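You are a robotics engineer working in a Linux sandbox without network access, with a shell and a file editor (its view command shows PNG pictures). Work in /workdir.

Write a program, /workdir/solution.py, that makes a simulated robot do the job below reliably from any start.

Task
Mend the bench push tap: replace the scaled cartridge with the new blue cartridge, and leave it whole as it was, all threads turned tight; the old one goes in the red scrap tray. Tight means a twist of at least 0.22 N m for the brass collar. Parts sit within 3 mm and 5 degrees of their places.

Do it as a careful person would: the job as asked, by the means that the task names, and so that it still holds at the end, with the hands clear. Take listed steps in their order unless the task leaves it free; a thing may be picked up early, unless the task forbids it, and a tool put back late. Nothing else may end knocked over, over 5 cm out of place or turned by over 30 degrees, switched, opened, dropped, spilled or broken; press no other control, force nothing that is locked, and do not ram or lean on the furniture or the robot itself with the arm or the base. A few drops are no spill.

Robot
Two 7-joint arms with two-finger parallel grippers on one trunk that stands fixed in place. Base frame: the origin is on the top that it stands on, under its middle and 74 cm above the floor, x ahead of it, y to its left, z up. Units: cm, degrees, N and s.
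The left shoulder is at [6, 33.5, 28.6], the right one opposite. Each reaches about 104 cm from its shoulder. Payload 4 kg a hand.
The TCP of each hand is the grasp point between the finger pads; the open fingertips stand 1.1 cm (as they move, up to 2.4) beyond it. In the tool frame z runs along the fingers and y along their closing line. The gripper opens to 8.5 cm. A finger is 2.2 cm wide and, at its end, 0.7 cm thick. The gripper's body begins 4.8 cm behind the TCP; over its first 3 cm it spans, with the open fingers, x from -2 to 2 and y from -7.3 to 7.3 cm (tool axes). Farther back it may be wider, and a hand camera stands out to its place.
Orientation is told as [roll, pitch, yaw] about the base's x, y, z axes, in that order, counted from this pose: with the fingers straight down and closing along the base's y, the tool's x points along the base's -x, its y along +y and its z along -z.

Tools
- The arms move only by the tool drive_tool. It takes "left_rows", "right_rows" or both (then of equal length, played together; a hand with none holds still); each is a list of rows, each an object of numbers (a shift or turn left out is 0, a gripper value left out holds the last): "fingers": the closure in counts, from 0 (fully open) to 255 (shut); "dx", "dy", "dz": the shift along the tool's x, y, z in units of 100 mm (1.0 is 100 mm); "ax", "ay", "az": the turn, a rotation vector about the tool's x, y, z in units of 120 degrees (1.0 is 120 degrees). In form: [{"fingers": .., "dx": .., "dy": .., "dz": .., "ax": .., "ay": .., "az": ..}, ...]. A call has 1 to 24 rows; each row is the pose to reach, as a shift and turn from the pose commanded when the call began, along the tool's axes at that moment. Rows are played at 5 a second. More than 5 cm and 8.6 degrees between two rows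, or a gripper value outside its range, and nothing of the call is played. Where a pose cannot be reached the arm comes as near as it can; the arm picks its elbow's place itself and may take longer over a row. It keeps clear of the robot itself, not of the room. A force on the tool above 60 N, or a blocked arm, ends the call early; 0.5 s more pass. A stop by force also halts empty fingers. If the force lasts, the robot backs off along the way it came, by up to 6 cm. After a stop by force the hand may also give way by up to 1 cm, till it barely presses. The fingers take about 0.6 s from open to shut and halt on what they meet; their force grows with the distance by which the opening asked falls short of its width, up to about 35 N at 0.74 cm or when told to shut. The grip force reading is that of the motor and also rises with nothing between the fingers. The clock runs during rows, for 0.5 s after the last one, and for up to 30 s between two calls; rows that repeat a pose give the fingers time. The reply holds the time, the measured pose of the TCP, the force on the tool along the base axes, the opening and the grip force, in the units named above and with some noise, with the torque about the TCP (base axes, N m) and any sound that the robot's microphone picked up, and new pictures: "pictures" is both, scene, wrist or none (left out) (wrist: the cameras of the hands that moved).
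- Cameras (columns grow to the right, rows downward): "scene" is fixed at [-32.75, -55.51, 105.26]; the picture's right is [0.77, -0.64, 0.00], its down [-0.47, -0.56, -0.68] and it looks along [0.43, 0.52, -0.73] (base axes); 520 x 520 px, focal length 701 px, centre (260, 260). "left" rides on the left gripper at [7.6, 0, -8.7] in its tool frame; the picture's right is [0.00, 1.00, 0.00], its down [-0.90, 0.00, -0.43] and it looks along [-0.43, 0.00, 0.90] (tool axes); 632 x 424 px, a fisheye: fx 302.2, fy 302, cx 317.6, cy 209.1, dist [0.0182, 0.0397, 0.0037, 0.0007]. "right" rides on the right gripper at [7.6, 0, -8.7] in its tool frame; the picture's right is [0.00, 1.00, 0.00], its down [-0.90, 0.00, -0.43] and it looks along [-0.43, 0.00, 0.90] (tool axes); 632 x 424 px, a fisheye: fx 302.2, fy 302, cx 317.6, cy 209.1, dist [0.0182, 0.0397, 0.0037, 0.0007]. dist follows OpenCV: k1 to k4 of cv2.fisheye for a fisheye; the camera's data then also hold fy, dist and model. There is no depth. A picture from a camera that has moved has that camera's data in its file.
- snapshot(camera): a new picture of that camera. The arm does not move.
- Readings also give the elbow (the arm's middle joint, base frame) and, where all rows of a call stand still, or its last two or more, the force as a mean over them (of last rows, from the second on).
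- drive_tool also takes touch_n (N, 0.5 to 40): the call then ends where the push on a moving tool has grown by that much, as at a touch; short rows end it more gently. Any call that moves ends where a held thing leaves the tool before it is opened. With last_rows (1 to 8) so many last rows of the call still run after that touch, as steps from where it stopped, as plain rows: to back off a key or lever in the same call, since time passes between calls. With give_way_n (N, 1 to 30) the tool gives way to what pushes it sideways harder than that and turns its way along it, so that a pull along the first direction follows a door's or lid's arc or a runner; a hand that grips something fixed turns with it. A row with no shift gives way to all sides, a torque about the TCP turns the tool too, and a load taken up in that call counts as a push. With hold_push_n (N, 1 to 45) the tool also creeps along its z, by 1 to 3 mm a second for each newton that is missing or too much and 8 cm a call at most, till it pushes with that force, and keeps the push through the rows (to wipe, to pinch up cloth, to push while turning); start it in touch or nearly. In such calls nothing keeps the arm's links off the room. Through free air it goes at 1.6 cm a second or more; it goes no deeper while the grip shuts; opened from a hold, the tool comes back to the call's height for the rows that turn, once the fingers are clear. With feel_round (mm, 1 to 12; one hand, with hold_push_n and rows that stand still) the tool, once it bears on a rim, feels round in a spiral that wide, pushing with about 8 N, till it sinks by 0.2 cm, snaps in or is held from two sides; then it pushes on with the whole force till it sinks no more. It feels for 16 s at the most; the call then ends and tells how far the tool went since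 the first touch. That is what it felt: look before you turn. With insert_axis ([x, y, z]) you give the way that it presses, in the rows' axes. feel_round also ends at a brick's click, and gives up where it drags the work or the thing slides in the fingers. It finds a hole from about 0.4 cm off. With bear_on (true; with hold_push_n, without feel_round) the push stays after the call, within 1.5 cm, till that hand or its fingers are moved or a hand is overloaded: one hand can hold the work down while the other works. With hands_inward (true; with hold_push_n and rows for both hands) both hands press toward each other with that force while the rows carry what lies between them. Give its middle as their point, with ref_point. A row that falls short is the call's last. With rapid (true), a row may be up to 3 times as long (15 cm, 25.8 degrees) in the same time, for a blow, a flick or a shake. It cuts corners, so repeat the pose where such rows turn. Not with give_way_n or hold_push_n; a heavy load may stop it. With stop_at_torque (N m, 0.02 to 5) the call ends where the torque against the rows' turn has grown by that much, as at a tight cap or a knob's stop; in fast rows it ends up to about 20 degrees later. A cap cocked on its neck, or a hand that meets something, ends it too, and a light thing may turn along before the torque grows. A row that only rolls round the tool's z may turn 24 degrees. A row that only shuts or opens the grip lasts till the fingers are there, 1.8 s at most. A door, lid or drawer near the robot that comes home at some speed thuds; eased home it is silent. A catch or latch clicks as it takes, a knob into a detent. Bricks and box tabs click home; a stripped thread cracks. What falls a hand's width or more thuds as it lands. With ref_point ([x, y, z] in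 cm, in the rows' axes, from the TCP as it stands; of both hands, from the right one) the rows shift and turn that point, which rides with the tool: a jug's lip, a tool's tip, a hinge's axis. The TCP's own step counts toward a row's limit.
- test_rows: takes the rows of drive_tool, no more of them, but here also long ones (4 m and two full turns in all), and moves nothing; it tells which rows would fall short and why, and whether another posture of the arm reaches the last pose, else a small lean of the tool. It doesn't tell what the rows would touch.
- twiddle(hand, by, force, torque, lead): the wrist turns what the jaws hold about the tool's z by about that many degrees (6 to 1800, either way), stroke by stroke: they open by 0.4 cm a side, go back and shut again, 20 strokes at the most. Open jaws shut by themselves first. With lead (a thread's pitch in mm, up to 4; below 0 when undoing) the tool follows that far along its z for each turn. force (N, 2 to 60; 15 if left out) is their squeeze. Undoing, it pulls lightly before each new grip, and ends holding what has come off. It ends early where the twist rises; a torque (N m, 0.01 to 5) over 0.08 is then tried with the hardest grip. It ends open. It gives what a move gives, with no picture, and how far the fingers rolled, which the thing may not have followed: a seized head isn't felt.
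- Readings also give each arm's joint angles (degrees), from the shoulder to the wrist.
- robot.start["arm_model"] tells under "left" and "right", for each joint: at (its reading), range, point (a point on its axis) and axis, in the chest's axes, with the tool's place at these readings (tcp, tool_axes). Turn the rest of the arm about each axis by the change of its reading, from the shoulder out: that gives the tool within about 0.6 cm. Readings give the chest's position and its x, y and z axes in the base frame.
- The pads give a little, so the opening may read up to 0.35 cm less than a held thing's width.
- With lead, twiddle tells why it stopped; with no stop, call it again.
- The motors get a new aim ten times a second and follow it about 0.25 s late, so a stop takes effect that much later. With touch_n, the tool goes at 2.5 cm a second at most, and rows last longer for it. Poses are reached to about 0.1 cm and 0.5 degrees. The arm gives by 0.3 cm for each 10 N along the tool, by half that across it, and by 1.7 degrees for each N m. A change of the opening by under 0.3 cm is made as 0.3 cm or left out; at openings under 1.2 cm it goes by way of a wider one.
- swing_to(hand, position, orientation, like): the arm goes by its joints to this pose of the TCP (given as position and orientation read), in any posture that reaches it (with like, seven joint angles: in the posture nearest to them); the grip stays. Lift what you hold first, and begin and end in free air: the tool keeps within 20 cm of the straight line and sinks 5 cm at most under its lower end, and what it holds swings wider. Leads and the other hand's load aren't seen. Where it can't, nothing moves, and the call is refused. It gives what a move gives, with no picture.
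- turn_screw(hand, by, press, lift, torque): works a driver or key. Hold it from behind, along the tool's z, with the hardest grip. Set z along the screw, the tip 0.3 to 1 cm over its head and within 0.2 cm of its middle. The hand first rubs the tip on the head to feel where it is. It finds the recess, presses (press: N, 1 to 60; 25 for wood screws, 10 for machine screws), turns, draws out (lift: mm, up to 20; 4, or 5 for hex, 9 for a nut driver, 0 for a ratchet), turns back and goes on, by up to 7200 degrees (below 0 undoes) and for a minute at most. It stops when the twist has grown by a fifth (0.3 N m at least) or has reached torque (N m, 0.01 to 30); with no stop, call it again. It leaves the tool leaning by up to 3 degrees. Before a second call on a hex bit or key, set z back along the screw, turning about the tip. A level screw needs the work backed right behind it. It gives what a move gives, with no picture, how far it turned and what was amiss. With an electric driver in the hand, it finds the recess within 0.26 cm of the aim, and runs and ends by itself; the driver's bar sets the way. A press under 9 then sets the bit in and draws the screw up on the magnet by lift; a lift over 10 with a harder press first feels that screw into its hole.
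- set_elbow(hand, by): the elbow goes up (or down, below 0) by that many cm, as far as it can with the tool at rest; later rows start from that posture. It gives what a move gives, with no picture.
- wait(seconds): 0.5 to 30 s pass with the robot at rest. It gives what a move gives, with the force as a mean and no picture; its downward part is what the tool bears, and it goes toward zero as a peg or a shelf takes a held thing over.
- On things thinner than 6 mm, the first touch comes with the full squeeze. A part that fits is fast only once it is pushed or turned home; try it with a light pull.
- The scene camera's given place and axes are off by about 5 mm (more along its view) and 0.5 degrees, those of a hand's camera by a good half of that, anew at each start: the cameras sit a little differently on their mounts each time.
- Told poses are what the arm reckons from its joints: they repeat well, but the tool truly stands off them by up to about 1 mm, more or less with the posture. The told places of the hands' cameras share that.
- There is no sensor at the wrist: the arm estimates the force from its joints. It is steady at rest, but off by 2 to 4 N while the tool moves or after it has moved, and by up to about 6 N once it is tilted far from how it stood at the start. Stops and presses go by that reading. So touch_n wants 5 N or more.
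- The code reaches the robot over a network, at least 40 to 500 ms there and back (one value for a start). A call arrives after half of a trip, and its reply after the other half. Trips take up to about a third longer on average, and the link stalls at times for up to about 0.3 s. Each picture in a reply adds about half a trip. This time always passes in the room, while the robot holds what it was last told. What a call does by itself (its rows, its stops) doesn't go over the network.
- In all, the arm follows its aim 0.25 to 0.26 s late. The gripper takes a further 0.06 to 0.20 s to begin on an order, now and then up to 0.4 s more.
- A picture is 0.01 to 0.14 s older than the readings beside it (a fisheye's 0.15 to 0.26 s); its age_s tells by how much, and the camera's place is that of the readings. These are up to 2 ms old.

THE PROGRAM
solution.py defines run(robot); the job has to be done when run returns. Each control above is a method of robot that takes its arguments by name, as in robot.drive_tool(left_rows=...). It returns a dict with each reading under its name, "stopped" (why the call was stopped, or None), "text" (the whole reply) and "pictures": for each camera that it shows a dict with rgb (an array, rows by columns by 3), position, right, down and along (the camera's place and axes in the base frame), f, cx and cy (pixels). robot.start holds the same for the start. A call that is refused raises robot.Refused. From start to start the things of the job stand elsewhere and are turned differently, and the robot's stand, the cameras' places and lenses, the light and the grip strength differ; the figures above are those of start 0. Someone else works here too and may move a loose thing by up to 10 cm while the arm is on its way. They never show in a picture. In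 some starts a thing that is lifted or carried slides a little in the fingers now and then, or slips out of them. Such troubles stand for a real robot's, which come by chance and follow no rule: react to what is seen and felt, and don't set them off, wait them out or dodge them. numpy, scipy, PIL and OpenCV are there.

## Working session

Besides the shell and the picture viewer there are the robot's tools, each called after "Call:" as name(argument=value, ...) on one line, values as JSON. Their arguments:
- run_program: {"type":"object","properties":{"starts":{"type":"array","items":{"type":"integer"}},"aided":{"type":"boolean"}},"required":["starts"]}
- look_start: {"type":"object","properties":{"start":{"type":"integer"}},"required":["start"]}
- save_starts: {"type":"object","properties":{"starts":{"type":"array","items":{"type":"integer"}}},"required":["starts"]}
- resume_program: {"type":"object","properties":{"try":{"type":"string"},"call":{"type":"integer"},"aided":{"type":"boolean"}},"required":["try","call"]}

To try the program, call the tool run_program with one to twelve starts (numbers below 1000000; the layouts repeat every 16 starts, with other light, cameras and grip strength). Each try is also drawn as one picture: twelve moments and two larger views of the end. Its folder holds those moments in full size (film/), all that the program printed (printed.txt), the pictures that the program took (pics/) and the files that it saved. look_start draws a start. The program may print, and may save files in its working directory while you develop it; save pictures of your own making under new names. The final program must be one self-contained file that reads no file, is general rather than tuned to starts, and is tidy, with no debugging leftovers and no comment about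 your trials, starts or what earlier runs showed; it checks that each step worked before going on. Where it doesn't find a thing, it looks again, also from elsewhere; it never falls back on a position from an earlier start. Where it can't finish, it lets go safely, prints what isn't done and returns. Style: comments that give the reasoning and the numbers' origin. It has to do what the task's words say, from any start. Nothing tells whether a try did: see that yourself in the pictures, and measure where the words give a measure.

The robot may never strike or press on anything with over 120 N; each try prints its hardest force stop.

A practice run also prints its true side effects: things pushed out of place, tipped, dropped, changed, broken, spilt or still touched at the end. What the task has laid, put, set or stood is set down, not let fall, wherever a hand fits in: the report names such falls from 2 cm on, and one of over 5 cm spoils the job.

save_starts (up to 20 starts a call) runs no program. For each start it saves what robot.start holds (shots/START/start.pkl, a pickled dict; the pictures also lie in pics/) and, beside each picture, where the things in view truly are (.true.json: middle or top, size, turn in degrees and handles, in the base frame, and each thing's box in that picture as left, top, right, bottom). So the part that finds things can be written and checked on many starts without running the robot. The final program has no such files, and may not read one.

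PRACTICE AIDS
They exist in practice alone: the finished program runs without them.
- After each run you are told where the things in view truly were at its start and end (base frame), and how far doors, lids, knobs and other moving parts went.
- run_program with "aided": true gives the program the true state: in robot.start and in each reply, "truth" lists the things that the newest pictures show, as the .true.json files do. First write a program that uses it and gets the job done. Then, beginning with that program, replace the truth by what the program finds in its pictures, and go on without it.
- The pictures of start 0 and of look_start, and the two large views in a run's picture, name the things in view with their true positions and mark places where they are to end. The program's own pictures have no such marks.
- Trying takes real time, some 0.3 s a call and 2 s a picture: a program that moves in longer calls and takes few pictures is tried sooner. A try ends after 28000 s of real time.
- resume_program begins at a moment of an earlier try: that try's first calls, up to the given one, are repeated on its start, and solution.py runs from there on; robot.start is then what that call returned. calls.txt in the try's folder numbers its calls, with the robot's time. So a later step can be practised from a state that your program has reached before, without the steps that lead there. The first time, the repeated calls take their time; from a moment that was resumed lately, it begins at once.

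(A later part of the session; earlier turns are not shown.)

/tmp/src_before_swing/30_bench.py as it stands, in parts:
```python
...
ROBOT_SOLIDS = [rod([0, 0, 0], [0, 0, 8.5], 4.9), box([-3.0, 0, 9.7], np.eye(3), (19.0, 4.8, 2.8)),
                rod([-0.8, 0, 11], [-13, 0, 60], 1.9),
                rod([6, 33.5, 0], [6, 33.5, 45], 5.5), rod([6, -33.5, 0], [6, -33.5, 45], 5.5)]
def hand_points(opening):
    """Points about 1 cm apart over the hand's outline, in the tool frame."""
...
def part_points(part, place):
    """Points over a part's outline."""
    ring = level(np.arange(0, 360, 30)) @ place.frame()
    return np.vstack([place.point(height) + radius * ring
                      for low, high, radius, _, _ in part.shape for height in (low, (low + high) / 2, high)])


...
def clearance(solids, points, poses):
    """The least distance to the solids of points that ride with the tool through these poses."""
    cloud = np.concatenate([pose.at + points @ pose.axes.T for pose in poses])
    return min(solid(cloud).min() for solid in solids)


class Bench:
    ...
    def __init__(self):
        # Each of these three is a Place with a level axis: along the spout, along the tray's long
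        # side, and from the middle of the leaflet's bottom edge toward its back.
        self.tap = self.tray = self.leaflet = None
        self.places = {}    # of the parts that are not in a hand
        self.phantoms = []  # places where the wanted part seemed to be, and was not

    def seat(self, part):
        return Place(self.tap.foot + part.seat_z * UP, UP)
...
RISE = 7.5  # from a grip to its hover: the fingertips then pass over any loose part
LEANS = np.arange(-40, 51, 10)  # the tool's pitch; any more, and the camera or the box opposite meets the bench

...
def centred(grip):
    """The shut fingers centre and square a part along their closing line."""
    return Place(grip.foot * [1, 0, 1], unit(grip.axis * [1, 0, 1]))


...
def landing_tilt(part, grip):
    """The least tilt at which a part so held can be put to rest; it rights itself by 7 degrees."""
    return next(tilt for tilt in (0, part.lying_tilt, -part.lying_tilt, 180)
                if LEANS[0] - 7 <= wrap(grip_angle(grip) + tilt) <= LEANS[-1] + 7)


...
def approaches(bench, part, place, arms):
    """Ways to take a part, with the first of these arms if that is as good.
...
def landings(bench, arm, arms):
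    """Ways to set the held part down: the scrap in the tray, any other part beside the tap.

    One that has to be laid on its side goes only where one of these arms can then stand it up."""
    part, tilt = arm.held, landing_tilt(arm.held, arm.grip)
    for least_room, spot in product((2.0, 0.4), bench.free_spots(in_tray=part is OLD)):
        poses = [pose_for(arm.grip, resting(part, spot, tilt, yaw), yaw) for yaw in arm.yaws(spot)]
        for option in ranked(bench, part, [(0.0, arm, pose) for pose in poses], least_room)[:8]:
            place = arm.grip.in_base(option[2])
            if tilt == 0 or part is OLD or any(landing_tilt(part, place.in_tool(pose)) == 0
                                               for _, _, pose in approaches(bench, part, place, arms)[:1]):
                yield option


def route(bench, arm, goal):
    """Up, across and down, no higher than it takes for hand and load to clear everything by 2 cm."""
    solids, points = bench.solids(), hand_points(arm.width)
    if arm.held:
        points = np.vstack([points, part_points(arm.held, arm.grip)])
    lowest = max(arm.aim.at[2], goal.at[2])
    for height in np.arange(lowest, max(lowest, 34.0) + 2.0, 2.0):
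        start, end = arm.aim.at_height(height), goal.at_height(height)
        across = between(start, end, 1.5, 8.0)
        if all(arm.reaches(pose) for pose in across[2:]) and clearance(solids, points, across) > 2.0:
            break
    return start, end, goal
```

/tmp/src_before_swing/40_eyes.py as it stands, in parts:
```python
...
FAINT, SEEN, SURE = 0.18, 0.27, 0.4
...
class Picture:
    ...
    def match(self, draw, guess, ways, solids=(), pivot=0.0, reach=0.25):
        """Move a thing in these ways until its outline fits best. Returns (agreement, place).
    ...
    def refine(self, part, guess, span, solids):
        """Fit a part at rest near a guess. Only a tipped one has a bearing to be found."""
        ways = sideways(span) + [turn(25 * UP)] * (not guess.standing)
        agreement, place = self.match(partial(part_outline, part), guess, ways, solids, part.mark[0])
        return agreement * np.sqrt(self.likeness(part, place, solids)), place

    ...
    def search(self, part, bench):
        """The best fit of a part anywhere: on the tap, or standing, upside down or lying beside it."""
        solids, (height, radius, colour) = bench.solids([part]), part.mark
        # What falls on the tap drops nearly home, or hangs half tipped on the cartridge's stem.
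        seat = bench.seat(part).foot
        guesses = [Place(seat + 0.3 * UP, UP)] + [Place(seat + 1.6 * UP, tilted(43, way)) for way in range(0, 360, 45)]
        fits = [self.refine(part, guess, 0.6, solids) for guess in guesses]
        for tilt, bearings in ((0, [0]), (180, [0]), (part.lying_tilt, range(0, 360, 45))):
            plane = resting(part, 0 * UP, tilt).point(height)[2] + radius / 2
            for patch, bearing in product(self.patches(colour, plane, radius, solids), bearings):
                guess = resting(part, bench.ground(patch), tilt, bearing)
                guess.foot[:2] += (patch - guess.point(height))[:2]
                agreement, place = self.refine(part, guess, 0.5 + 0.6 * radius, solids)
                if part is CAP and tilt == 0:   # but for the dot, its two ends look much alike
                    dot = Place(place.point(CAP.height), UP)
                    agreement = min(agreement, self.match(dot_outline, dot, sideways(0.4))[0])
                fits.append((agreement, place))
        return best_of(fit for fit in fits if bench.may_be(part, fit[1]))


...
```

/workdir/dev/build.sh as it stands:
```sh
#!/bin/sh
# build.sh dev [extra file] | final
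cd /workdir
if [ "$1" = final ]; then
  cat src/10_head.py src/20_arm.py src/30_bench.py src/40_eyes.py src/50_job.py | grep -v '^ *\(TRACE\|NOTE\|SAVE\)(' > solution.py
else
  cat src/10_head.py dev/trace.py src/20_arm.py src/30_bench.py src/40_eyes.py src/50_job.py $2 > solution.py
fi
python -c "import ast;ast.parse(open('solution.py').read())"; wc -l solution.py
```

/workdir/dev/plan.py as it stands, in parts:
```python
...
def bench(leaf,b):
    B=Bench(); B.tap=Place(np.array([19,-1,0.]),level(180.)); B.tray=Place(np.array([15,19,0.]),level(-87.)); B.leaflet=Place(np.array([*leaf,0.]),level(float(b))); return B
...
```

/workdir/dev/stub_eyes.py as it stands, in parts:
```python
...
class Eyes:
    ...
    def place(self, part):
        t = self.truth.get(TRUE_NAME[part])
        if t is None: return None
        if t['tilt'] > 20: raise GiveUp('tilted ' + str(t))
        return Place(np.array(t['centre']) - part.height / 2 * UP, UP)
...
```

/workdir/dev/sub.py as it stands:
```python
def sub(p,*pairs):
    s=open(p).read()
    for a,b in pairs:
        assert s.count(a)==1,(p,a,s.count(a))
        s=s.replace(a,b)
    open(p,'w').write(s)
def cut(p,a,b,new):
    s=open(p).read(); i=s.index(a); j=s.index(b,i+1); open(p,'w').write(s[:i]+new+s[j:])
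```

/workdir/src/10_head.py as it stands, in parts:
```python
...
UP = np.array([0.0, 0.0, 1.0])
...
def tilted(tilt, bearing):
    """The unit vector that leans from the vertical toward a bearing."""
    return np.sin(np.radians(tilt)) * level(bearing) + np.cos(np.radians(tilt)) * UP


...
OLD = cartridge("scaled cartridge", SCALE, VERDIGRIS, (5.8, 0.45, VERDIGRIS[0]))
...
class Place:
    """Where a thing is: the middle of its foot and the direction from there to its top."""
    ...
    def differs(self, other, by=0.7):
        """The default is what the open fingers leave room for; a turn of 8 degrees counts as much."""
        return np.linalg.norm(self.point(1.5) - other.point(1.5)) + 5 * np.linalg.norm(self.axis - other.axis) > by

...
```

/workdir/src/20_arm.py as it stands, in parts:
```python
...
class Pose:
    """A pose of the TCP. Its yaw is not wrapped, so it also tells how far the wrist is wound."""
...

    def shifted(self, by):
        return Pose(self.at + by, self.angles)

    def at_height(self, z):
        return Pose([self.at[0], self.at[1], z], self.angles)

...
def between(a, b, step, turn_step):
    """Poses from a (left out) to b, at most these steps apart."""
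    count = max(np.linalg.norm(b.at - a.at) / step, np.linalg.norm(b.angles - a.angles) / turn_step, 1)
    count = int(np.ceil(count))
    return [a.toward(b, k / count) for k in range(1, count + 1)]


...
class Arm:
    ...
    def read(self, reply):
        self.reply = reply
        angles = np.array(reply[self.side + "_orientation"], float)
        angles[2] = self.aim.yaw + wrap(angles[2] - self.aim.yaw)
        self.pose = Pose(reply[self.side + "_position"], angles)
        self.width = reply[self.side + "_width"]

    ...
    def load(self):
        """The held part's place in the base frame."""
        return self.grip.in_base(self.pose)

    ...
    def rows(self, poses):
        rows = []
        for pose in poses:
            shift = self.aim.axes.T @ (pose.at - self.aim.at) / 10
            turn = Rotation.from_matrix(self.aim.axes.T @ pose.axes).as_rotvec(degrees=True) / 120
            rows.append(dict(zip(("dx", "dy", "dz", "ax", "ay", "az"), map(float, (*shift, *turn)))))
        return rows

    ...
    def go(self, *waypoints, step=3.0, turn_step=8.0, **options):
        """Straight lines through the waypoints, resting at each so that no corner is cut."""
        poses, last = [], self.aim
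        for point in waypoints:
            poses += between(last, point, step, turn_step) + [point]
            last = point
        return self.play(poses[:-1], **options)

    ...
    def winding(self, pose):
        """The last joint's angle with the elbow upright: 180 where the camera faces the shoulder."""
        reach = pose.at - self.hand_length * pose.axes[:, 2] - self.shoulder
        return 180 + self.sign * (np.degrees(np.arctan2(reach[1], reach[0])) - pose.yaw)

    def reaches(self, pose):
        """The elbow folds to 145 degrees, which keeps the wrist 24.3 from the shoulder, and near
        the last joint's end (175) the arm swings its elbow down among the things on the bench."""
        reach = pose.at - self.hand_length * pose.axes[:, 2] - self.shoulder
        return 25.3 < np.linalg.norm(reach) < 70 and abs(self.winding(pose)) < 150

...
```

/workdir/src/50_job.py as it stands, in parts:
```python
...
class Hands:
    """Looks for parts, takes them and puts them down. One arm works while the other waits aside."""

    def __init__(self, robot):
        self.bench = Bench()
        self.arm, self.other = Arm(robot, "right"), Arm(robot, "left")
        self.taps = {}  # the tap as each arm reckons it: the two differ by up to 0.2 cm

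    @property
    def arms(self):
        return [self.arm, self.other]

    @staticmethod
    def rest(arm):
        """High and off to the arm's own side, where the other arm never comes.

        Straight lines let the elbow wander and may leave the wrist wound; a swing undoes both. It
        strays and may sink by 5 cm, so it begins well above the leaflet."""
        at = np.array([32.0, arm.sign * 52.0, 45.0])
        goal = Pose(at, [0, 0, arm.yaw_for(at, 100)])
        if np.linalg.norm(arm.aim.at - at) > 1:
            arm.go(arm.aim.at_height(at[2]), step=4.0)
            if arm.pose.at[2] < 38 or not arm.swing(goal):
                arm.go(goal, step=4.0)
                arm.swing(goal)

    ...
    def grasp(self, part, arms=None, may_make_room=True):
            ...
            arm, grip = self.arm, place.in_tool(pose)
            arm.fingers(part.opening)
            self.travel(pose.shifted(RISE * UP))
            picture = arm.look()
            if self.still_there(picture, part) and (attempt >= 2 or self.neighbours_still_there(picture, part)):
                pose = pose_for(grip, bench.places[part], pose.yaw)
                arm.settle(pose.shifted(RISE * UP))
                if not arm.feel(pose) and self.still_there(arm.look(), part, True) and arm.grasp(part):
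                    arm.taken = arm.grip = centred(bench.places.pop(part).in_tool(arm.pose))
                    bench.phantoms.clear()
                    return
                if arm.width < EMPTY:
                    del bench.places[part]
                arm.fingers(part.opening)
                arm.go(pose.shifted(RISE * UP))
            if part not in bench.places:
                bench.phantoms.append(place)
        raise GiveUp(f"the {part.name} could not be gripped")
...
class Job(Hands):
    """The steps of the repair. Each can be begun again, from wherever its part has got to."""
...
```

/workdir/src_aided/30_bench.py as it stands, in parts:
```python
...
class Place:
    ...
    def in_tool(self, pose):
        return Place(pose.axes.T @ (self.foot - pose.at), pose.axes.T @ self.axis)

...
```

```bash
cd /workdir && cat > dev/slips.py <<'EOF'
import sys,re,glob
seen=set()
for f in sorted(glob.glob('runs/*/log.txt')):
    L=[l.strip() for l in open(f)]
    for i,l in enumerate(L):
        if 'MISHAP' in l and 'slip' in l:
            pl=[x for x in L[:i] if re.match(r'[\d.]+ [lr] ',x)]
            pos=lambda x:re.search(r'\[(.*?)\]',x.split('}')[-1]).group(1)
            g=max(k for k,x in enumerate(pl) if ' fingers ' in x)
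            nm=next((re.search(r'(chrome|brass|scaled|blue)',x).group(1) for x in reversed(L[:i]) if x.startswith(('note take','note want'))),'?')
            tr=re.findall(r"'%s': \((\[.*?\]), (\d+)\)"%nm,' '.join(L[i:i+14]))
            print(f[5:-8],nm,'| grip',pos(pl[g]),'| dt %.1f'%(float(pl[-1].split()[0])-float(pl[g].split()[0])),'calls',len(pl)-1-g,'|',pos(pl[-2]),'->',pos(pl[-1]),'|',tr[0] if tr else None)
EOF
python dev/slips.py
```

```text
020_start0 scaled | grip 18.88, -0.96, 13.76 | dt 6.9 calls 3 | 18.88, -0.98, 21.25 -> 15.4, 15.92, 21.21 | ('[16.3, 11.3, 3.2]', '0')
020_start1 blue | grip 15.53, -22.71, 6.51 | dt 2.7 calls 2 | 15.53, -22.67, 8.05 -> 15.59, -22.69, 14.03 | ('[17.6, -26.8, 1.5]', '84')
020_start10 brass | grip 19.11, -1.04, 12.01 | dt 7.3 calls 5 | 19.1, -0.98, 13.57 -> 19.08, -0.9, 18.46 | ('[19.0, -1.0, 11.1]', '0')
022_start11 scaled | grip 19.05, -0.9, 13.77 | dt 3.0 calls 2 | 19.09, -0.88, 15.35 -> 19.1, -0.85, 21.25 | ('[18.9, -1.0, 10.6]', '0')
022_start13 brass | grip 18.92, -0.92, 12.01 | dt 17.0 calls 6 | 18.96, -0.94, 19.58 -> 6.86, -13.09, 17.67 | ('[14.7, -7.6, 1.4]', '10')
022_start4 brass | grip 22.07, -22.9, 2.32 | dt 7.2 calls 3 | 22.07, -22.88, 9.84 -> 22.03, -22.91, 18.42 | ('[21.3, -22.8, 1.1]', '0')
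022_start6 brass | grip 8.9, -15.06, 2.39 | dt 2.1 calls 2 | 8.85, -15.12, 3.95 -> 8.91, -15.08, 6.13 | ('[9.2, -15.6, 1.1]', '0')
022_start6 brass | grip 9.2, -15.61, 2.41 | dt 6.2 calls 3 | 9.2, -15.61, 9.94 -> 16.51, -4.67, 18.69 | ('[13.9, -9.8, 1.1]', '0')
022_start8 blue | grip 8.57, -20.85, 6.55 | dt 7.7 calls 3 | 8.61, -20.8, 14.11 -> 17.27, -4.29, 19.95 | ('[16.2, -6.6, 3.8]', '0')
022_start8 brass | grip 5.95, -12.01, 2.47 | dt 3.0 calls 2 | 5.95, -11.96, 3.97 -> 5.94, -11.95, 9.99 | ('[5.4, -13.3, 1.1]', '0')
022_start8 brass | grip 5.41, -13.29, 2.43 | dt 2.8 calls 2 | 5.4, -13.37, 3.9 -> 5.42, -13.36, 10.01 | ('[6.3, -15.3, 1.1]', '0')
022_start8 chrome | grip 9.07, -19.52, 3.7 | dt 7.6 calls 3 | 9.03, -19.49, 11.21 -> 16.1, -6.14, 19.9 | ('[-2.4, -19.3, 2.4]', '90')
027_start203 brass | grip 8.73, -13.01, 2.46 | dt 5.3 calls 3 | 8.74, -13.06, 10.06 -> 8.71, -13.07, 10.17 | ('[10.6, -15.7, 1.1]', '0')
027_start204 blue | grip 11.71, -11.98, 2.97 | dt 3.0 calls 2 | 11.74, -11.95, 4.47 -> 11.66, -11.97, 9.72 | ('[9.9, -12.5, 1.5]', '84')
```

```bash
cd /workdir && cat /tmp/p4.py; cat dev/off2.py; timeout 500 python /tmp/p4.py 2>&1 | tail -40 | cut -c1-200
```

```text
exec(open('dev/off2.py').read())
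import time
def f(pl): return None if pl is None else (pl.foot.round(1).tolist(),round(pl.tilt),round(bearing_of(pl.axis)))
for d in sorted(glob.glob('runs/02[024]_start*')):
    for v in new_run(d):
      if v['tag']!='seek' or not v['leaf'] or not v['c'].any(): continue
      log=open(d+'/log.txt').read(); m=re.search(r'shot %s seek.*\n +note seek (\w+ \w+) (\S+)'%v['id'].split()[1],log)
      P=[p for p in NAME if m and p.name==m.group(1)]
      if not P: continue
      P=P[0]; t=v['T'].get(NAME[P])
      if not t or not (t['centre'][2]>8 or P is CAP and t['tilt']>160 and t['centre'][2]>0): continue
      b=bench_of(v,P); q,pl=picture(v).search(P,b)
      print(v['id'],P.name,t['centre'],t['tilt'],'old',m.group(2),'new %.2f'%q,f(pl),'err %.1f'%np.linalg.norm(pl.point(P.height/2)-t['centre']))
exec(open('dev/off.py').read())
import re
def new_run(d):
    """shots of a run of the new job, with truth and a bench"""
    V=[pickle.load(open(f,'rb')) for f in sorted(glob.glob(d+'/v*.pkl'))]
    m=re.findall(r'calibrated.*<\[(.*?), (.*?), .*b(-?\d+)>\n',open(d+'/log.txt').read())
    for k,v in enumerate(V):
        v['T']={t['name']:t for t in v['truth'] or []}; v['c']=v['cal']; v['id']=f'{d[5:8]}.{d[14:]} {k+1}'
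        v['leaf']=m and m[-1]
    return V
def bench_of(v,part):
    b=Bench(); b.tap=Place(np.array([19,-1,0.]),level(180.)); b.tray=Place(np.array([15,19,0.]),level(-87.))
    x,y,be=map(float,v['leaf']); b.leaflet=Place(np.array([x,y,0]),level(be))
    for p in NAME:
        t=v['T'].get(NAME[p])
        if t and t['tilt']<5 and p is not part and v['held']!=p.name: b.places[p]=Place(np.array(t['centre'])-p.height/2*UP,UP)
    return b
022.11 33 scaled cartridge [18.9, -1.0, 10.6] 0 old 0.62 new 0.65 ([19.0, -0.9, 7.7], 0, 0) err 0.3
024.33 33 scaled cartridge [19.0, -1.0, 10.6] 0 old 0.63 new 0.64 ([18.8, -0.9, 7.7], 0, 0) err 0.3
024.35 22 chrome cap [18.8, -3.1, 13.0] 43 old 0.29 new 0.39 ([19.0, -1.4, 11.1], 43, -96) err 0.1
024.35 23 chrome cap [18.8, -3.1, 13.0] 43 old 0.12 new 0.51 ([19.3, -1.4, 11.1], 43, -103) err 0.1
024.35 24 chrome cap [18.8, -3.1, 13.0] 43 old 0.23 new 0.23 ([24.7, -15.1, 2.4], 90, 167) err 15.9
024.35 25 chrome cap [18.8, -3.1, 13.0] 43 old 0.23 new 0.40 ([18.8, -1.4, 11.1], 43, -95) err 0.1
024.35 26 chrome cap [18.8, -3.1, 13.0] 43 old 0.01 new 0.05 ([19.1, -1.5, 11.1], 43, -130) err 0.8
024.35 27 chrome cap [18.8, -3.1, 13.0] 43 old 0.15 new 0.58 ([18.3, -1.3, 11.1], 43, -86) err 0.4
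024.35 28 chrome cap [18.8, -3.1, 13.0] 43 old 0.19 new 0.19 ([19.2, -0.9, 9.8], 0, 0) err 2.3
024.37 48 blue cartridge [19.0, -1.0, 10.6] 0 old 0.54 new 0.55 ([19.0, -1.1, 7.7], 0, 0) err 0.3
024.38 65 brass collar [19.0, -1.0, 11.1] 0 old 0.6 new 0.57 ([18.9, -1.0, 9.9], 0, 0) err 0.2
024.39 21 chrome cap [19.0, -1.0, 12.2] 0 old 0.47 new 0.46 ([18.9, -1.1, 9.8], 0, 0) err 0.2
024.39 25 chrome cap [27.7, -23.3, 2.6] 180 old 0.19 new 0.35 ([27.7, -23.2, 5.1], 180, 0) err 0.1
024.39 26 chrome cap [27.7, -23.3, 2.6] 180 old 0.26 new 0.15 ([29.2, -22.3, 5.1], 180, 0) err 1.8
024.39 27 chrome cap [27.7, -23.3, 2.6] 180 old 0.12 new 0.15 ([19.6, -0.5, 5.6], 180, 0) err 24.2
024.39 28 chrome cap [27.7, -23.3, 2.6] 180 old 0.18 new 0.18 ([15.5, -5.6, 2.9], 90, -1) err 20.1
024.39 29 chrome cap [27.7, -23.3, 2.6] 180 old 0.14 new 0.14 ([28.7, 3.5, 0.0], 0, 0) err 26.8
024.39 30 chrome cap [27.7, -23.3, 2.6] 180 old 0.13 new 0.13 ([17.9, -27.3, 2.4], 90, -180) err 13.0
024.39 31 chrome cap [27.7, -23.3, 2.6] 180 old 0.06 new 0.14 ([18.6, -0.7, 11.1], 43, 139) err 27.9
024.40 21 chrome cap [19.0, -1.0, 12.2] 0 old 0.33 new 0.33 ([18.9, -0.9, 9.8], 0, 0) err 0.2
024.40 22 chrome cap [19.0, -1.0, 12.2] 0 old 0.63 new 0.64 ([18.9, -1.1, 9.8], 0, 0) err 0.2
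024.40 26 chrome cap [19.0, -1.0, 12.2] 0 old 0.33 new 0.33 ([18.9, -0.9, 9.8], 0, 0) err 0.2
024.40 27 chrome cap [19.0, -1.0, 12.2] 0 old 0.64 new 0.64 ([18.9, -1.0, 9.8], 0, 0) err 0.2
024.41 21 chrome cap [19.0, -1.0, 12.2] 0 old 0.44 new 0.44 ([18.9, -0.9, 9.8], 0, 0) err 0.2
024.41 46 scaled cartridge [19.0, -1.0, 10.6] 0 old 0.58 new 0.61 ([18.8, -1.0, 7.7], 0, 0) err 0.3
024.43 75 chrome cap [9.0, -13.0, 2.6] 180 old 0.43 new 0.67 ([9.0, -12.9, 5.1], 180, 0) err 0.1
024.43 86 chrome cap [24.0, -9.1, 2.7] 171 old 0.23 new 0.26 ([19.1, -0.6, 11.1], 43, 17) err 14.0
024.43 87 chrome cap [24.0, -9.1, 2.7] 171 old 0.19 new 0.18 ([19.3, 0.4, 11.1], 43, -113) err 14.0
024.43 88 chrome cap [24.0, -9.1, 2.7] 171 old 0.25 new 0.25 ([15.2, -27.4, 2.4], 90, 179) err 21.5
024.43 89 chrome cap [24.0, -9.1, 2.7] 171 old 0.26 new 0.30 ([19.7, -0.4, 11.1], 43, -149) err 14.2
024.43 90 chrome cap [24.0, -9.1, 2.7] 171 old 0.2 new 0.08 ([-0.3, -24.2, 5.1], 180, 0) err 28.6
024.43 91 chrome cap [24.0, -9.1, 2.7] 171 old 0.24 new 0.38 ([23.9, -9.4, 5.1], 180, 0) err 0.3
024.43 92 chrome cap [24.0, -9.1, 2.7] 171 old 0.21 new 0.21 ([14.4, -23.7, 0.0], 0, 0) err 17.4
024.43 96 chrome cap [24.0, -9.1, 2.7] 171 old 0.23 new 0.25 ([19.1, -0.4, 11.1], 43, 14) err 14.1
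024.43 97 chrome cap [24.0, -9.1, 2.7] 171 old 0.35 new 0.42 ([24.0, -9.4, 5.1], 180, 0) err 0.4
024.43 98 chrome cap [24.0, -9.1, 2.7] 171 old 0.23 new 0.23 ([11.6, -27.4, 2.4], 90, 1) err 20.7
024.43 99 chrome cap [24.0, -9.1, 2.7] 171 old 0.23 new 0.29 ([19.7, -0.4, 11.1], 43, -149) err 14.2
024.43 100 chrome cap [24.0, -9.1, 2.7] 171 old 0.19 new 0.20 ([24.9, -0.5, 5.1], 180, 0) err 8.6
024.43 101 chrome cap [24.0, -9.1, 2.7] 171 old 0.23 new 0.37 ([23.9, -9.4, 5.1], 180, 0) err 0.3
024.43 102 chrome cap [24.0, -9.1, 2.7] 171 old 0.19 new 0.19 ([13.5, -23.5, 0.0], 0, 0) err 17.8
```

```bash
cd /workdir && cat > dev/reach.py <<'EOF'


def run(robot):
    job = Job(robot); rng = np.random.default_rng(1); out = []
    b = job.bench
    for arm in job.arms: job.rest(arm)
    while len(out) < 1200:
        arm = job.arms[len(out) % 2]
        at = np.array([rng.uniform(0, 27), rng.uniform(-27, 12), rng.uniform(2.5, 6.5)])
        lean = rng.choice([-40, -30, -20, 0, 30, 40, 50]); yaw = rng.uniform(-540, 540)
        pose = Pose(at, [0, lean, yaw]); hov = pose.shifted(RISE * UP)
        if not (arm.reaches(pose) and arm.reaches(hov)) or clearance(ROBOT_SOLIDS, hand_points(4.0), [pose, hov]) < 0.4: continue
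        poses, last = [], arm.aim
        for point in (*route(b, arm, hov), pose):
            poses += between(last, point, 12.0, 25.0); last = point
        t = robot.test_rows(**{arm.side + "_rows": arm.rows(poses)})["text"]
        out.append((arm.side, at, lean, yaw, arm.winding(pose), len(poses), t))
    _pickle.dump(out, open('reach.pkl', 'wb'))
EOF
cat > /tmp/e3.py <<'EOF'
exec(open('dev/sub.py').read())
sub('src/40_eyes.py', ('''        guesses = [Place(seat + 0.3 * UP, UP)] + [Place(seat + 1.6 * UP, tilted(43, way)) for way in range(0, 360, 45)]
        fits = [self.refine(part, guess, 0.6, solids) for guess in guesses]
''', '''        hanging = [self.refine(part, Place(seat + 1.6 * UP, tilted(43, way)), 0.6, solids) for way in range(0, 360, 45)]
        fits = [self.refine(part, Place(seat + 0.3 * UP, UP), 0.6, solids)]
        fits += [fit for fit in hanging if fit[0] > SURE]   # the bare tap gives a fair fit of this kind
'''))
EOF
python /tmp/e3.py; dev/build.sh dev dev/reach.py
```

```text
1448 solution.py
```

Call:
run_program(starts=[0], aided=true)

```text
start 0: the program ran to its end; ended at 182 s after 1204 calls; force stops 0; side effects: none; picture: runs/028_start0/film.png
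truly, at the start (base frame, cm): blue cartridge middle [13.8, -15.9, 3.2], turned -1.0 degrees; chrome push cap middle [19.0, -1.0, 12.1], turned -90.0 degrees; scrap top [15.0, 19.0, 0.4], turned -87.0 degrees; push tap leaflet middle [35.1, -3.4, 13.3], turned -96.0 degrees; red scrap tray middle [15.0, 19.0, 1.6], turned -87.0 degrees
truly, at the end (base frame, cm): blue cartridge middle [13.8, -15.9, 3.2], turned -1.0 degrees; chrome push cap middle [19.0, -1.0, 12.1], turned -90.0 degrees; scrap top [15.0, 19.0, 0.4], turned -87.0 degrees; dispenser tank body middle [18.5, -51.0, 7.6], turned -90.0 degrees; dispenser leaflet middle [38.9, -66.0, 13.3], turned -90.0 degrees
```

```bash
cd /workdir && cat > /tmp/r1.py <<'EOF'
import pickle,re,collections,numpy as np
D=pickle.load(open('runs/028_start0/reach.pkl','rb'))
ok=lambda d:'every row is in reach' in d[6]
print(sum(map(ok,D)),len(D))
c=collections.Counter()
for d in D:
    if not ok(d): c[(d[0],re.sub(r'[-\d.]+','#',d[6])[:110])]+=1
for k,v in c.most_common(12): print(v,k)
for side in('left','right'):
    print(side,'fail share: rows lean, cols winding -150..150')
    for lean in(-40,-30,-20,0,30,40,50):
        row=''
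        for w in range(-150,150,30):
            s=[d for d in D if d[0]==side and d[2]==lean and w<=d[4]<w+30]
            row+=' %2d/%-2d'%(sum(not ok(d) for d in s),len(s))
        print('%4d'%lean,row)
print([d for d in D if not ok(d)][:3])
EOF
python /tmp/r1.py
```

```text
845 1200
43 ('right', 'right hand would fall short: row #, #, # (row #: joint # at its end (# is at the shoulder); short by # cm and ')
38 ('right', 'right hand would fall short: row # (row #: joint # at its end (# is at the shoulder); short by # cm and # degr')
36 ('left', 'left hand would fall short: row # (row #: joint # at its end (# is at the shoulder); short by # cm and # degre')
35 ('right', 'right hand would fall short: row #, # (row #: joint # at its end (# is at the shoulder); short by # cm and # d')
35 ('left', 'left hand would fall short: row #, #, # (row #: joint # at its end (# is at the shoulder); short by # cm and #')
26 ('left', 'left hand would fall short: row #, # (row #: joint # at its end (# is at the shoulder); short by # cm and # de')
18 ('left', 'left hand would fall short: row #, #, #, # (row #: joint # at its end (# is at the shoulder); short by # cm an')
16 ('right', 'right hand would fall short: row #, #, #, # (row #: joint # at its end (# is at the shoulder); short by # cm a')
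11 ('left', 'left hand would fall short: row #, #, #, #, # (row #: joint # at its end (# is at the shoulder); short by # cm')
11 ('left', 'left hand would fall short: row #, #, # (row #: the arm would meet the other arm; short by # cm and # degrees;')
11 ('right', 'right hand would fall short: row #, #, #, #, # (row #: joint # at its end (# is at the shoulder); short by # c')
10 ('right', "right hand would fall short: row # (row #: the arm would meet the robot's body; short by # cm and # degrees; a")
left fail share: rows lean, cols winding -150..150
 -40   0/5   0/4   1/11 11/14 12/12  3/4   4/10  0/8   2/6   0/4 
 -30   0/11  0/7   1/16  8/15  7/7  11/12  5/9   1/3   0/6   0/5 
 -20   0/11  1/7   2/10  9/19  8/12 10/16  2/5   3/14  0/11  2/7 
   0   3/11  0/10  1/17  3/14  1/10  3/9   1/10  0/14  2/12  2/10
  30   4/5   2/13  4/10  1/4   1/4   0/7   0/2   0/6   1/11  4/12
  40   6/8   2/6   3/5   1/2   0/2   0/2   0/4   1/10  0/11  9/16
  50   5/9   3/5   2/3   1/5   0/3   0/4   1/4   0/7   1/13  4/9 
right fail share: rows lean, cols winding -150..150
 -40   0/4   0/3   0/8  18/20 39/39 16/24  2/16  0/2   0/1   0/1 
 -30   0/3   0/7   0/12  2/19 22/22 20/24  2/12  0/7   0/1   0/1 
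 -20   0/4   0/3   0/15  2/16  6/23  6/10  0/11  0/5   0/5   0/1 
   0   1/9   0/9   0/7   0/4   0/9   0/8   0/10  0/6   0/7   0/15
  30   5/11  0/8   1/4   0/4   0/1   0/2   0/4   0/9   0/12  4/18
  40   7/16  0/5   0/3   0/0   0/0   0/1   0/0   0/9   0/7   4/18
  50   9/15  5/7   2/3   0/0   0/0   0/0   0/2   0/3   0/10  7/25
[('right', array([13.81918387, 10.06808416,  3.07663845]), np.int64(40), -203.2220318286757, np.float64(-124.70626078736416), 11, "right hand would fall short: row 10, 11 (row 10: the arm would meet the robot's body; short by 4.8 cm and 0.0 degrees; another posture of the arm reaches the last pose)"), ('right', array([ 11.37209798, -22.86907177,   5.03263978]), np.int64(-40), -129.14178852254508, np.float64(-4.639236668659947), 8, 'right hand would fall short: row 4, 5 (row 4: joint 6 at its end (1 is at the shoulder); short by 6.8 cm and 8.0 degrees; another posture of the arm reaches the last pose)'), ('right', array([13.66375291,  3.61832641,  3.68002577]), np.int64(50), 27.67988501523439, np.float64(148.43884846047195), 12, 'right hand would fall short: row 8, 9 (row 8: joint 6 at its end (1 is at the shoulder); short by 2.8 cm and 8.0 degrees; another posture of the arm reaches the last pose)')]
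```

```bash
cd /workdir && cat >> /tmp/r1.py <<'EOF'
print('----')
c=collections.Counter(); E=[]
for d in D:
    if ok(d): continue
    m=re.search(r'fall short: row ([\d, ]+)',d[6]); rows=[int(x) for x in re.findall(r'\d+',m.group(1))]
    why=re.search(r'\(row \d+: (.*?)[;(]',d[6]).group(1)
    k=(d[0],why,'end' if max(rows)>=d[5]-1 else 'mid'); c[k]+=1
    if k[2]=='end': E.append((k,d[1].round().tolist(),int(d[2]),round(d[4]),rows,d[5]))
for k,v in sorted(c.items()): print(v,k)
for e in sorted(E,key=lambda e:(e[0],e[2],e[3]))[::2]: print(*e[0][:2],*e[1:])
EOF
python /tmp/r1.py | sed -n '/^----/,$p'
```

```text
----
4 ('left', 'joint 3, 6 at its end ', 'mid')
18 ('left', 'joint 6 at its end ', 'end')
112 ('left', 'joint 6 at its end ', 'mid')
12 ('left', 'the arm would meet the other arm', 'end')
28 ('left', "the arm would meet the robot's body", 'end')
1 ('left', "the arm would meet the robot's body", 'mid')
3 ('right', 'joint 3, 6 at its end ', 'mid')
16 ('right', 'joint 6 at its end ', 'end')
132 ('right', 'joint 6 at its end ', 'mid')
1 ('right', 'the arm would meet the other arm', 'end')
25 ('right', "the arm would meet the robot's body", 'end')
3 ('right', "the arm would meet the robot's body", 'mid')
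left joint 6 at its end  [5.0, -8.0, 4.0] -40 -8 [5, 6, 7, 8, 9, 10, 11] 11
left joint 6 at its end  [24.0, -18.0, 4.0] -40 42 [6, 7, 8, 9, 10, 11] 11
left joint 6 at its end  [18.0, -11.0, 3.0] -30 33 [6, 7, 8, 11] 11
left joint 6 at its end  [24.0, -17.0, 3.0] -30 50 [6, 7, 8, 9, 10, 11] 11
left joint 6 at its end  [11.0, -13.0, 3.0] -20 15 [7, 8, 11] 11
left joint 6 at its end  [22.0, -20.0, 6.0] -20 66 [8, 9, 10, 11, 12] 12
left joint 6 at its end  [21.0, -13.0, 5.0] 30 -141 [7, 8, 11] 11
left joint 6 at its end  [8.0, -18.0, 6.0] 40 -128 [8, 9, 10, 11, 12] 12
left joint 6 at its end  [24.0, -7.0, 3.0] 50 -136 [6, 9, 10] 10
left the arm would meet the other arm [10.0, -23.0, 6.0] -40 -88 [10, 11, 12] 12
left the arm would meet the other arm [4.0, -20.0, 3.0] -20 -110 [10, 11, 12] 12
left the arm would meet the other arm [26.0, -24.0, 4.0] 30 -102 [8, 9, 10, 11, 12] 12
left the arm would meet the other arm [14.0, -25.0, 6.0] 30 -2 [10, 11, 12] 12
left the arm would meet the other arm [16.0, -25.0, 4.0] 40 -54 [10, 11, 12] 12
left the arm would meet the other arm [4.0, -23.0, 4.0] 50 42 [10, 11, 12] 12
left the arm would meet the robot's body [5.0, -11.0, 5.0] -40 45 [7, 8, 9, 10, 11] 11
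left the arm would meet the robot's body [11.0, -19.0, 6.0] -40 117 [11, 12] 12
left the arm would meet the robot's body [2.0, -18.0, 5.0] -20 148 [11, 12, 13] 13
left the arm would meet the robot's body [7.0, -18.0, 4.0] 30 -98 [10, 11, 12] 12
left the arm would meet the robot's body [2.0, -14.0, 3.0] 30 -84 [8, 9, 10, 11, 12] 12
left the arm would meet the robot's body [6.0, -15.0, 5.0] 30 -66 [9, 10, 11] 11
left the arm would meet the robot's body [15.0, 11.0, 5.0] 40 -127 [9] 9
left the arm would meet the robot's body [14.0, -13.0, 6.0] 40 -103 [10, 11] 11
left the arm would meet the robot's body [13.0, -20.0, 4.0] 40 -83 [8, 10, 11, 12] 12
left the arm would meet the robot's body [0.0, -11.0, 5.0] 50 -143 [6, 7, 8, 9, 10, 11] 11
left the arm would meet the robot's body [12.0, -14.0, 4.0] 50 -129 [7, 8, 9, 10, 11] 11
left the arm would meet the robot's body [15.0, -10.0, 4.0] 50 -113 [9, 10, 11] 11
left the arm would meet the robot's body [10.0, -15.0, 4.0] 50 -101 [7, 8, 9, 10, 11] 11
left the arm would meet the robot's body [13.0, -17.0, 4.0] 50 -66 [8, 9, 10, 11] 11
right joint 6 at its end  [3.0, -20.0, 3.0] -40 -25 [4, 6, 7, 8, 9] 9
right joint 6 at its end  [3.0, -19.0, 3.0] -40 -18 [4, 5, 6, 7, 8, 9] 9
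right joint 6 at its end  [12.0, -22.0, 3.0] -40 -1 [4, 5, 6, 7, 8] 8
right joint 6 at its end  [14.0, -26.0, 6.0] -40 6 [4, 8] 8
right joint 6 at its end  [21.0, 9.0, 4.0] -40 39 [7, 8, 9, 10, 11] 11
right joint 6 at its end  [8.0, -22.0, 6.0] -30 -8 [5, 6, 8] 9
right joint 6 at its end  [10.0, 12.0, 4.0] -30 47 [7, 11] 11
right joint 6 at its end  [14.0, 8.0, 5.0] 50 -142 [7, 8, 9, 11] 11
right the arm would meet the other arm [22.0, 5.0, 6.0] 50 -138 [10] 10
right the arm would meet the robot's body [8.0, -24.0, 6.0] -40 -8 [7, 8, 9] 9
right the arm would meet the robot's body [8.0, -24.0, 4.0] -40 19 [6, 7, 8, 9] 9
right the arm would meet the robot's body [6.0, -18.0, 4.0] -30 16 [8] 9
right the arm would meet the robot's body [13.0, -5.0, 6.0] 0 -140 [11] 11
right the arm would meet the robot's body [26.0, 3.0, 4.0] 30 -81 [10] 10
right the arm would meet the robot's body [14.0, 10.0, 3.0] 40 -125 [10, 11] 11
right the arm would meet the robot's body [20.0, -15.0, 4.0] 50 -144 [7, 10] 11
right the arm would meet the robot's body [19.0, -19.0, 6.0] 50 -139 [10] 10
right the arm would meet the robot's body [11.0, 11.0, 6.0] 50 -134 [7, 8, 9, 10, 11] 11
right the arm would meet the robot's body [13.0, 12.0, 5.0] 50 -112 [8, 9, 10, 11] 11
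right the arm would meet the robot's body [17.0, 10.0, 6.0] 50 -103 [9, 10, 11] 11
right the arm would meet the robot's body [24.0, 4.0, 4.0] 50 -88 [10] 10
```

```bash
cd /workdir && cat > /tmp/e4.py <<'EOF'
exec(open('dev/sub.py').read())
s=open('src/30_bench.py').read(); i=s.index('def route(')
open('src/30_bench.py','w').write(s[:i]+'''def route(bench, arm, goal):
    """Up, across and down, no higher than it takes for hand and load to clear everything by 2 cm.

    A leaning hand is set upright for the crossing: high up, the wrist cannot bend that far."""
    solids, points = bench.solids(), hand_points(arm.width)
    if arm.held:
        points = np.vstack([points, part_points(arm.held, arm.grip)])

    def level_leg(start, end):
        lowest = max(start.at[2], end.at[2])
        for height in np.arange(lowest, max(lowest, 34.0) + 2.0, 2.0):
            leg = start.at_height(height), end.at_height(height)
            poses = between(*leg, 1.5, 8.0)
            if all(arm.reaches(pose) for pose in poses[2:]) and clearance(solids, points, poses) > 2.0:
                break
        return leg

    leaving = level_leg(arm.aim, arm.aim.upright()) if arm.aim.leans else ()
    arriving = level_leg(goal.upright(), goal) if goal.leans else ()
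    crossing = level_leg(leaving[1] if leaving else arm.aim, arriving[0] if arriving else goal)
    return (*leaving, *crossing, *arriving, goal)
''')
sub('src/20_arm.py',
('''    def shifted(self, by):''','''    @property
    def leans(self):
        return abs(self.angles[1]) > 5

    def upright(self):
        return Pose(self.at, [0, 0, self.yaw])

    def shifted(self, by):'''),
('''        poses, last = [], self.aim
        for point in waypoints:
            poses += between(last, point, 12.0, 25.0)     # the longest route then fits in 24 rows
            last = point
''','''        for step in (12.0, 25.0):   # as fine as 24 rows allow
            poses = [pose for leg in zip((self.aim, *waypoints), waypoints) for pose in between(*leg, step, 2 * step)]
            if len(poses) <= 24:
                break
'''))
sub('src/30_bench.py',
('''        self.phantoms = []  # places where the wanted part seemed to be, and was not
''','''        self.phantoms = []  # places where the wanted part seemed to be, and was not
        self.vacated = None     # where the part in the hand was taken from
'''),
('''    One that has to be laid on its side goes only where one of these arms can then stand it up."""''',
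 '''    One that has to be laid on its side goes where one of these arms should then be able to stand
    it up, and so not back where it came from."""'''),
('''            if tilt == 0 or part is OLD or any(landing_tilt(part, place.in_tool(pose)) == 0
                                               for _, _, pose in approaches(bench, part, place, arms)[:1]):
''','''            if tilt == 0 or part is OLD or place.differs(bench.vacated, by=5.0) and any(
                    landing_tilt(part, place.in_tool(pose)) == 0 for _, _, pose in approaches(bench, part, place, arms)[:1]):
'''))
sub('src/50_job.py',
('''                    arm.taken = arm.grip = centred(bench.places.pop(part).in_tool(arm.pose))
''','''                    bench.vacated = bench.places.pop(part)
                    arm.taken = arm.grip = centred(bench.vacated.in_tool(arm.pose))
'''),
('''            arm.go(arm.aim.at_height(at[2]), step=4.0)
''','''            arm.go(arm.aim.at_height(at[2]), step=4.0)
'''))
sub('dev/reach.py', ('''        poses, last = [], arm.aim
        for point in (*route(b, arm, hov), pose):
            poses += between(last, point, 12.0, 25.0); last = point
''','''        W = (*route(b, arm, hov), pose)
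        for step in (12.0, 25.0):
            poses = [p for leg in zip((arm.aim, *W), W) for p in between(*leg, step, 2 * step)]
            if len(poses) <= 24: break
'''),("< 1200","< 600"))
EOF
python /tmp/e4.py; dev/build.sh dev dev/reach.py
```

```text
1468 solution.py
```

Call:
run_program(starts=[0], aided=true)

```text
start 0: the program ran to its end; ended at 97 s after 604 calls; force stops 0; side effects: none; picture: runs/029_start0/film.png
truly, at the start (base frame, cm): blue cartridge middle [13.8, -15.9, 3.2], turned -1.0 degrees; chrome push cap middle [19.0, -1.0, 12.1], turned -90.0 degrees; scrap top [15.0, 19.0, 0.4], turned -87.0 degrees; push tap leaflet middle [35.1, -3.4, 13.3], turned -96.0 degrees; red scrap tray middle [15.0, 19.0, 1.6], turned -87.0 degrees
truly, at the end (base frame, cm): blue cartridge middle [13.8, -15.9, 3.2], turned -1.0 degrees; chrome push cap middle [19.0, -1.0, 12.1], turned -90.0 degrees; scrap top [15.0, 19.0, 0.4], turned -87.0 degrees; dispenser tank body middle [18.5, -51.0, 7.6], turned -90.0 degrees; dispenser leaflet middle [38.9, -66.0, 13.3], turned -90.0 degrees
```

```bash
cd /workdir && sed -i 's/028_start0/029_start0/' /tmp/r1.py && python /tmp/r1.py | sed -n '1p;/^----/,$p' | head -16
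```

```text
498 600
----
4 ('left', 'joint 3, 6 at its end ', 'end')
7 ('left', 'joint 3, 6 at its end ', 'mid')
3 ('left', 'joint 6 at its end ', 'end')
32 ('left', 'joint 6 at its end ', 'mid')
1 ('left', 'joint 6, 7 at its end ', 'end')
11 ('left', 'the arm would meet the other arm', 'end')
1 ('left', 'the arm would meet the other arm', 'mid')
8 ('left', "the arm would meet the robot's body", 'end')
1 ('left', "the arm would meet the robot's body", 'mid')
3 ('right', 'joint 4 at its end ', 'end')
16 ('right', 'joint 4 at its end ', 'mid')
1 ('right', 'joint 6 at its end ', 'end')
3 ('right', 'the arm would meet the other arm', 'end')
8 ('right', "the arm would meet the robot's body", 'end')
```

```bash
cd /workdir && cat > /tmp/r2.py <<'EOF'
import pickle,re,numpy as np
D=pickle.load(open('runs/029_start0/reach.pkl','rb'))
for d in D:
    if 'every row' in d[6]: continue
    m=re.search(r'fall short: row ([\d, ]+)',d[6]); rows=[int(x) for x in re.findall(r'\d+',m.group(1))]
    why=re.search(r'\(row \d+: (.*?)[;(]',d[6]).group(1)
    if max(rows)<d[5]-1 and 'joint' in why and np.random.rand()<.5: print(d[0],why,d[1].round().tolist(),d[2],round(d[4]),rows,d[5],re.search(r'short by (.*?degrees)',d[6]).group(1))
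EOF
python /tmp/r2.py; python - <<'EOF'
import pickle
s=pickle.load(open('/workdir/shots/0/start.pkl','rb'))
print(s['arm_model']['left'])
EOF
```

```text
left joint 6 at its end  [19.0, -22.0, 5.0] 30 -80 [8] 15 2.0 cm and 1.0 degrees
right joint 4 at its end  [9.0, -18.0, 3.0] -40 30 [8, 9] 12 4.8 cm and 0.0 degrees
left joint 3, 6 at its end  [1.0, -22.0, 5.0] 30 -13 [8, 9, 10] 14 0.6 cm and 0.0 degrees
left joint 6 at its end  [24.0, -23.0, 4.0] -20 -88 [8] 14 5.4 cm and 6.0 degrees
left joint 6 at its end  [20.0, -22.0, 4.0] 30 123 [8] 15 3.1 cm and 5.0 degrees
right joint 4 at its end  [17.0, -24.0, 3.0] -40 3 [7, 8] 11 5.8 cm and 0.0 degrees
left joint 6 at its end  [21.0, -23.0, 5.0] 30 89 [8] 15 3.7 cm and 4.0 degrees
left joint 6 at its end  [26.0, -19.0, 3.0] 50 130 [7] 15 0.7 cm and 1.0 degrees
right joint 4 at its end  [14.0, -20.0, 6.0] 40 -147 [9, 10] 13 2.2 cm and 0.0 degrees
right joint 4 at its end  [3.0, -19.0, 3.0] -40 -18 [8, 9] 12 5.9 cm and 0.0 degrees
right joint 4 at its end  [4.0, -18.0, 6.0] -40 -30 [8, 9] 12 2.0 cm and 0.0 degrees
left joint 6 at its end  [22.0, -25.0, 5.0] -20 -40 [8, 9] 14 5.9 cm and 3.0 degrees
left joint 6 at its end  [22.0, -21.0, 3.0] -20 -35 [8] 14 1.3 cm and 1.0 degrees
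left joint 6 at its end  [22.0, -26.0, 3.0] 0 -7 [8, 9] 12 7.2 cm and 0.0 degrees
left joint 6 at its end  [23.0, -22.0, 4.0] 40 44 [8] 15 4.1 cm and 2.0 degrees
right joint 4 at its end  [6.0, -17.0, 6.0] -20 8 [8] 11 1.9 cm and 0.0 degrees
left joint 6 at its end  [20.0, -21.0, 6.0] -20 23 [8, 10, 11] 13 1.8 cm and 1.0 degrees
left joint 3, 6 at its end  [21.0, -24.0, 3.0] -30 -88 [8, 9] 15 5.0 cm and 6.0 degrees
right joint 4 at its end  [2.0, -19.0, 4.0] -20 -3 [8, 9] 11 4.4 cm and 0.0 degrees
left joint 6 at its end  [18.0, -23.0, 5.0] 0 -84 [8] 12 3.3 cm and 3.0 degrees
left joint 6 at its end  [25.0, -22.0, 4.0] -40 132 [8] 15 4.2 cm and 8.0 degrees
left joint 6 at its end  [17.0, -21.0, 4.0] 30 1 [8] 15 0.9 cm and 0.0 degrees
right joint 4 at its end  [15.0, -18.0, 3.0] -30 -2 [8] 12 2.4 cm and 0.0 degrees
left joint 3, 6 at its end  [9.0, -25.0, 3.0] 50 29 [8, 9, 10, 11] 15 3.8 cm and 2.0 degrees
right joint 4 at its end  [6.0, -16.0, 5.0] -40 -37 [8] 12 1.2 cm and 0.0 degrees
left joint 6 at its end  [20.0, -22.0, 6.0] 40 -89 [8] 15 3.0 cm and 2.0 degrees
right joint 4 at its end  [20.0, -22.0, 3.0] -20 -7 [7] 10 2.1 cm and 0.0 degrees
right joint 4 at its end  [13.0, -17.0, 5.0] 30 -144 [9] 13 0.8 cm and 0.0 degrees
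left joint 6 at its end  [17.0, -23.0, 6.0] 0 117 [8] 12 3.4 cm and 6.0 degrees
left joint 6 at its end  [19.0, -23.0, 3.0] 40 39 [8] 15 3.4 cm and 2.0 degrees
left joint 6 at its end  [22.0, -22.0, 5.0] -40 -139 [8] 15 1.4 cm and 3.0 degrees
left joint 6 at its end  [14.0, -25.0, 6.0] 50 41 [8, 9, 10] 15 4.5 cm and 2.0 degrees
{'at': [-5.26, 14.26, -35.41, 88.25, 8.34, 80.15, 149.25], 'range': [[-175.0, 175.0], [-126.0, 126.0], [-175.0, 175.0], [2.0, 145.0], [-175.0, 175.0], [-117.0, 117.0], [-175.0, 175.0]], 'point': [[6.0, 33.0, -12.83], [5.95, 33.54, 0.0], [11.05, 34.64, 20.39], [15.9, 34.57, 40.87], [33.24, 23.52, 37.4], [42.21, 18.17, 35.59], [42.2, 18.16, 18.84]], 'axis': [[0.0, 0.0, -1.0], [-0.0917, 0.9958, 0.0], [0.2453, 0.0226, 0.9692], [0.4845, 0.8631, -0.1427], [0.8468, -0.5036, -0.1711], [0.5112, 0.8595, 0.0002], [0.0001, 0.0002, -1.0]], 'slides': [False, False, False, False, False, False, False], 'tcp': [42.2, 18.16, 4.64], 'tool_axes': [[-1.0, 0.0, -0.0001], [0.0, 1.0, 0.0002], [0.0001, 0.0002, -1.0]]}
```

```bash
cd /workdir && cat > /tmp/e5.py <<'EOF'
exec(open('dev/sub.py').read())
cut('src/30_bench.py','    def level_leg(start, end):','    return (*leaving','''    def clear_leg(start, end):
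        for height in np.arange(min(max(start.at[2], end.at[2]), CEILING), CEILING + 1.0, 2.0):
            leg = [pose.at_height(max(height, pose.at[2])) for pose in (start, end)]
            poses = between(*leg, 1.5, 8.0)
            if all(arm.reaches(pose) for pose in poses[2:]) and clearance(solids, points, poses) > 2.0:
                break
        return leg

    leaving = clear_leg(arm.aim, arm.aim.upright()) if arm.aim.leans else []
    arriving = clear_leg(goal, goal.upright())[::-1] if goal.leans else []
    crossing = clear_leg(leaving[1] if leaving else arm.aim, arriving[0] if arriving else goal)
''')
sub('src/30_bench.py',("    return (*leaving, *crossing, *arriving, goal)","    return leaving + crossing + arriving + [goal]"),
("LEANS = np.arange","CEILING = 34.0  # with the TCP there, any load passes over the leaflet, the tallest thing on the bench\nLEANS = np.arange"))
EOF
python /tmp/e5.py; dev/build.sh dev dev/inject.py
```

```text
1477 solution.py
```

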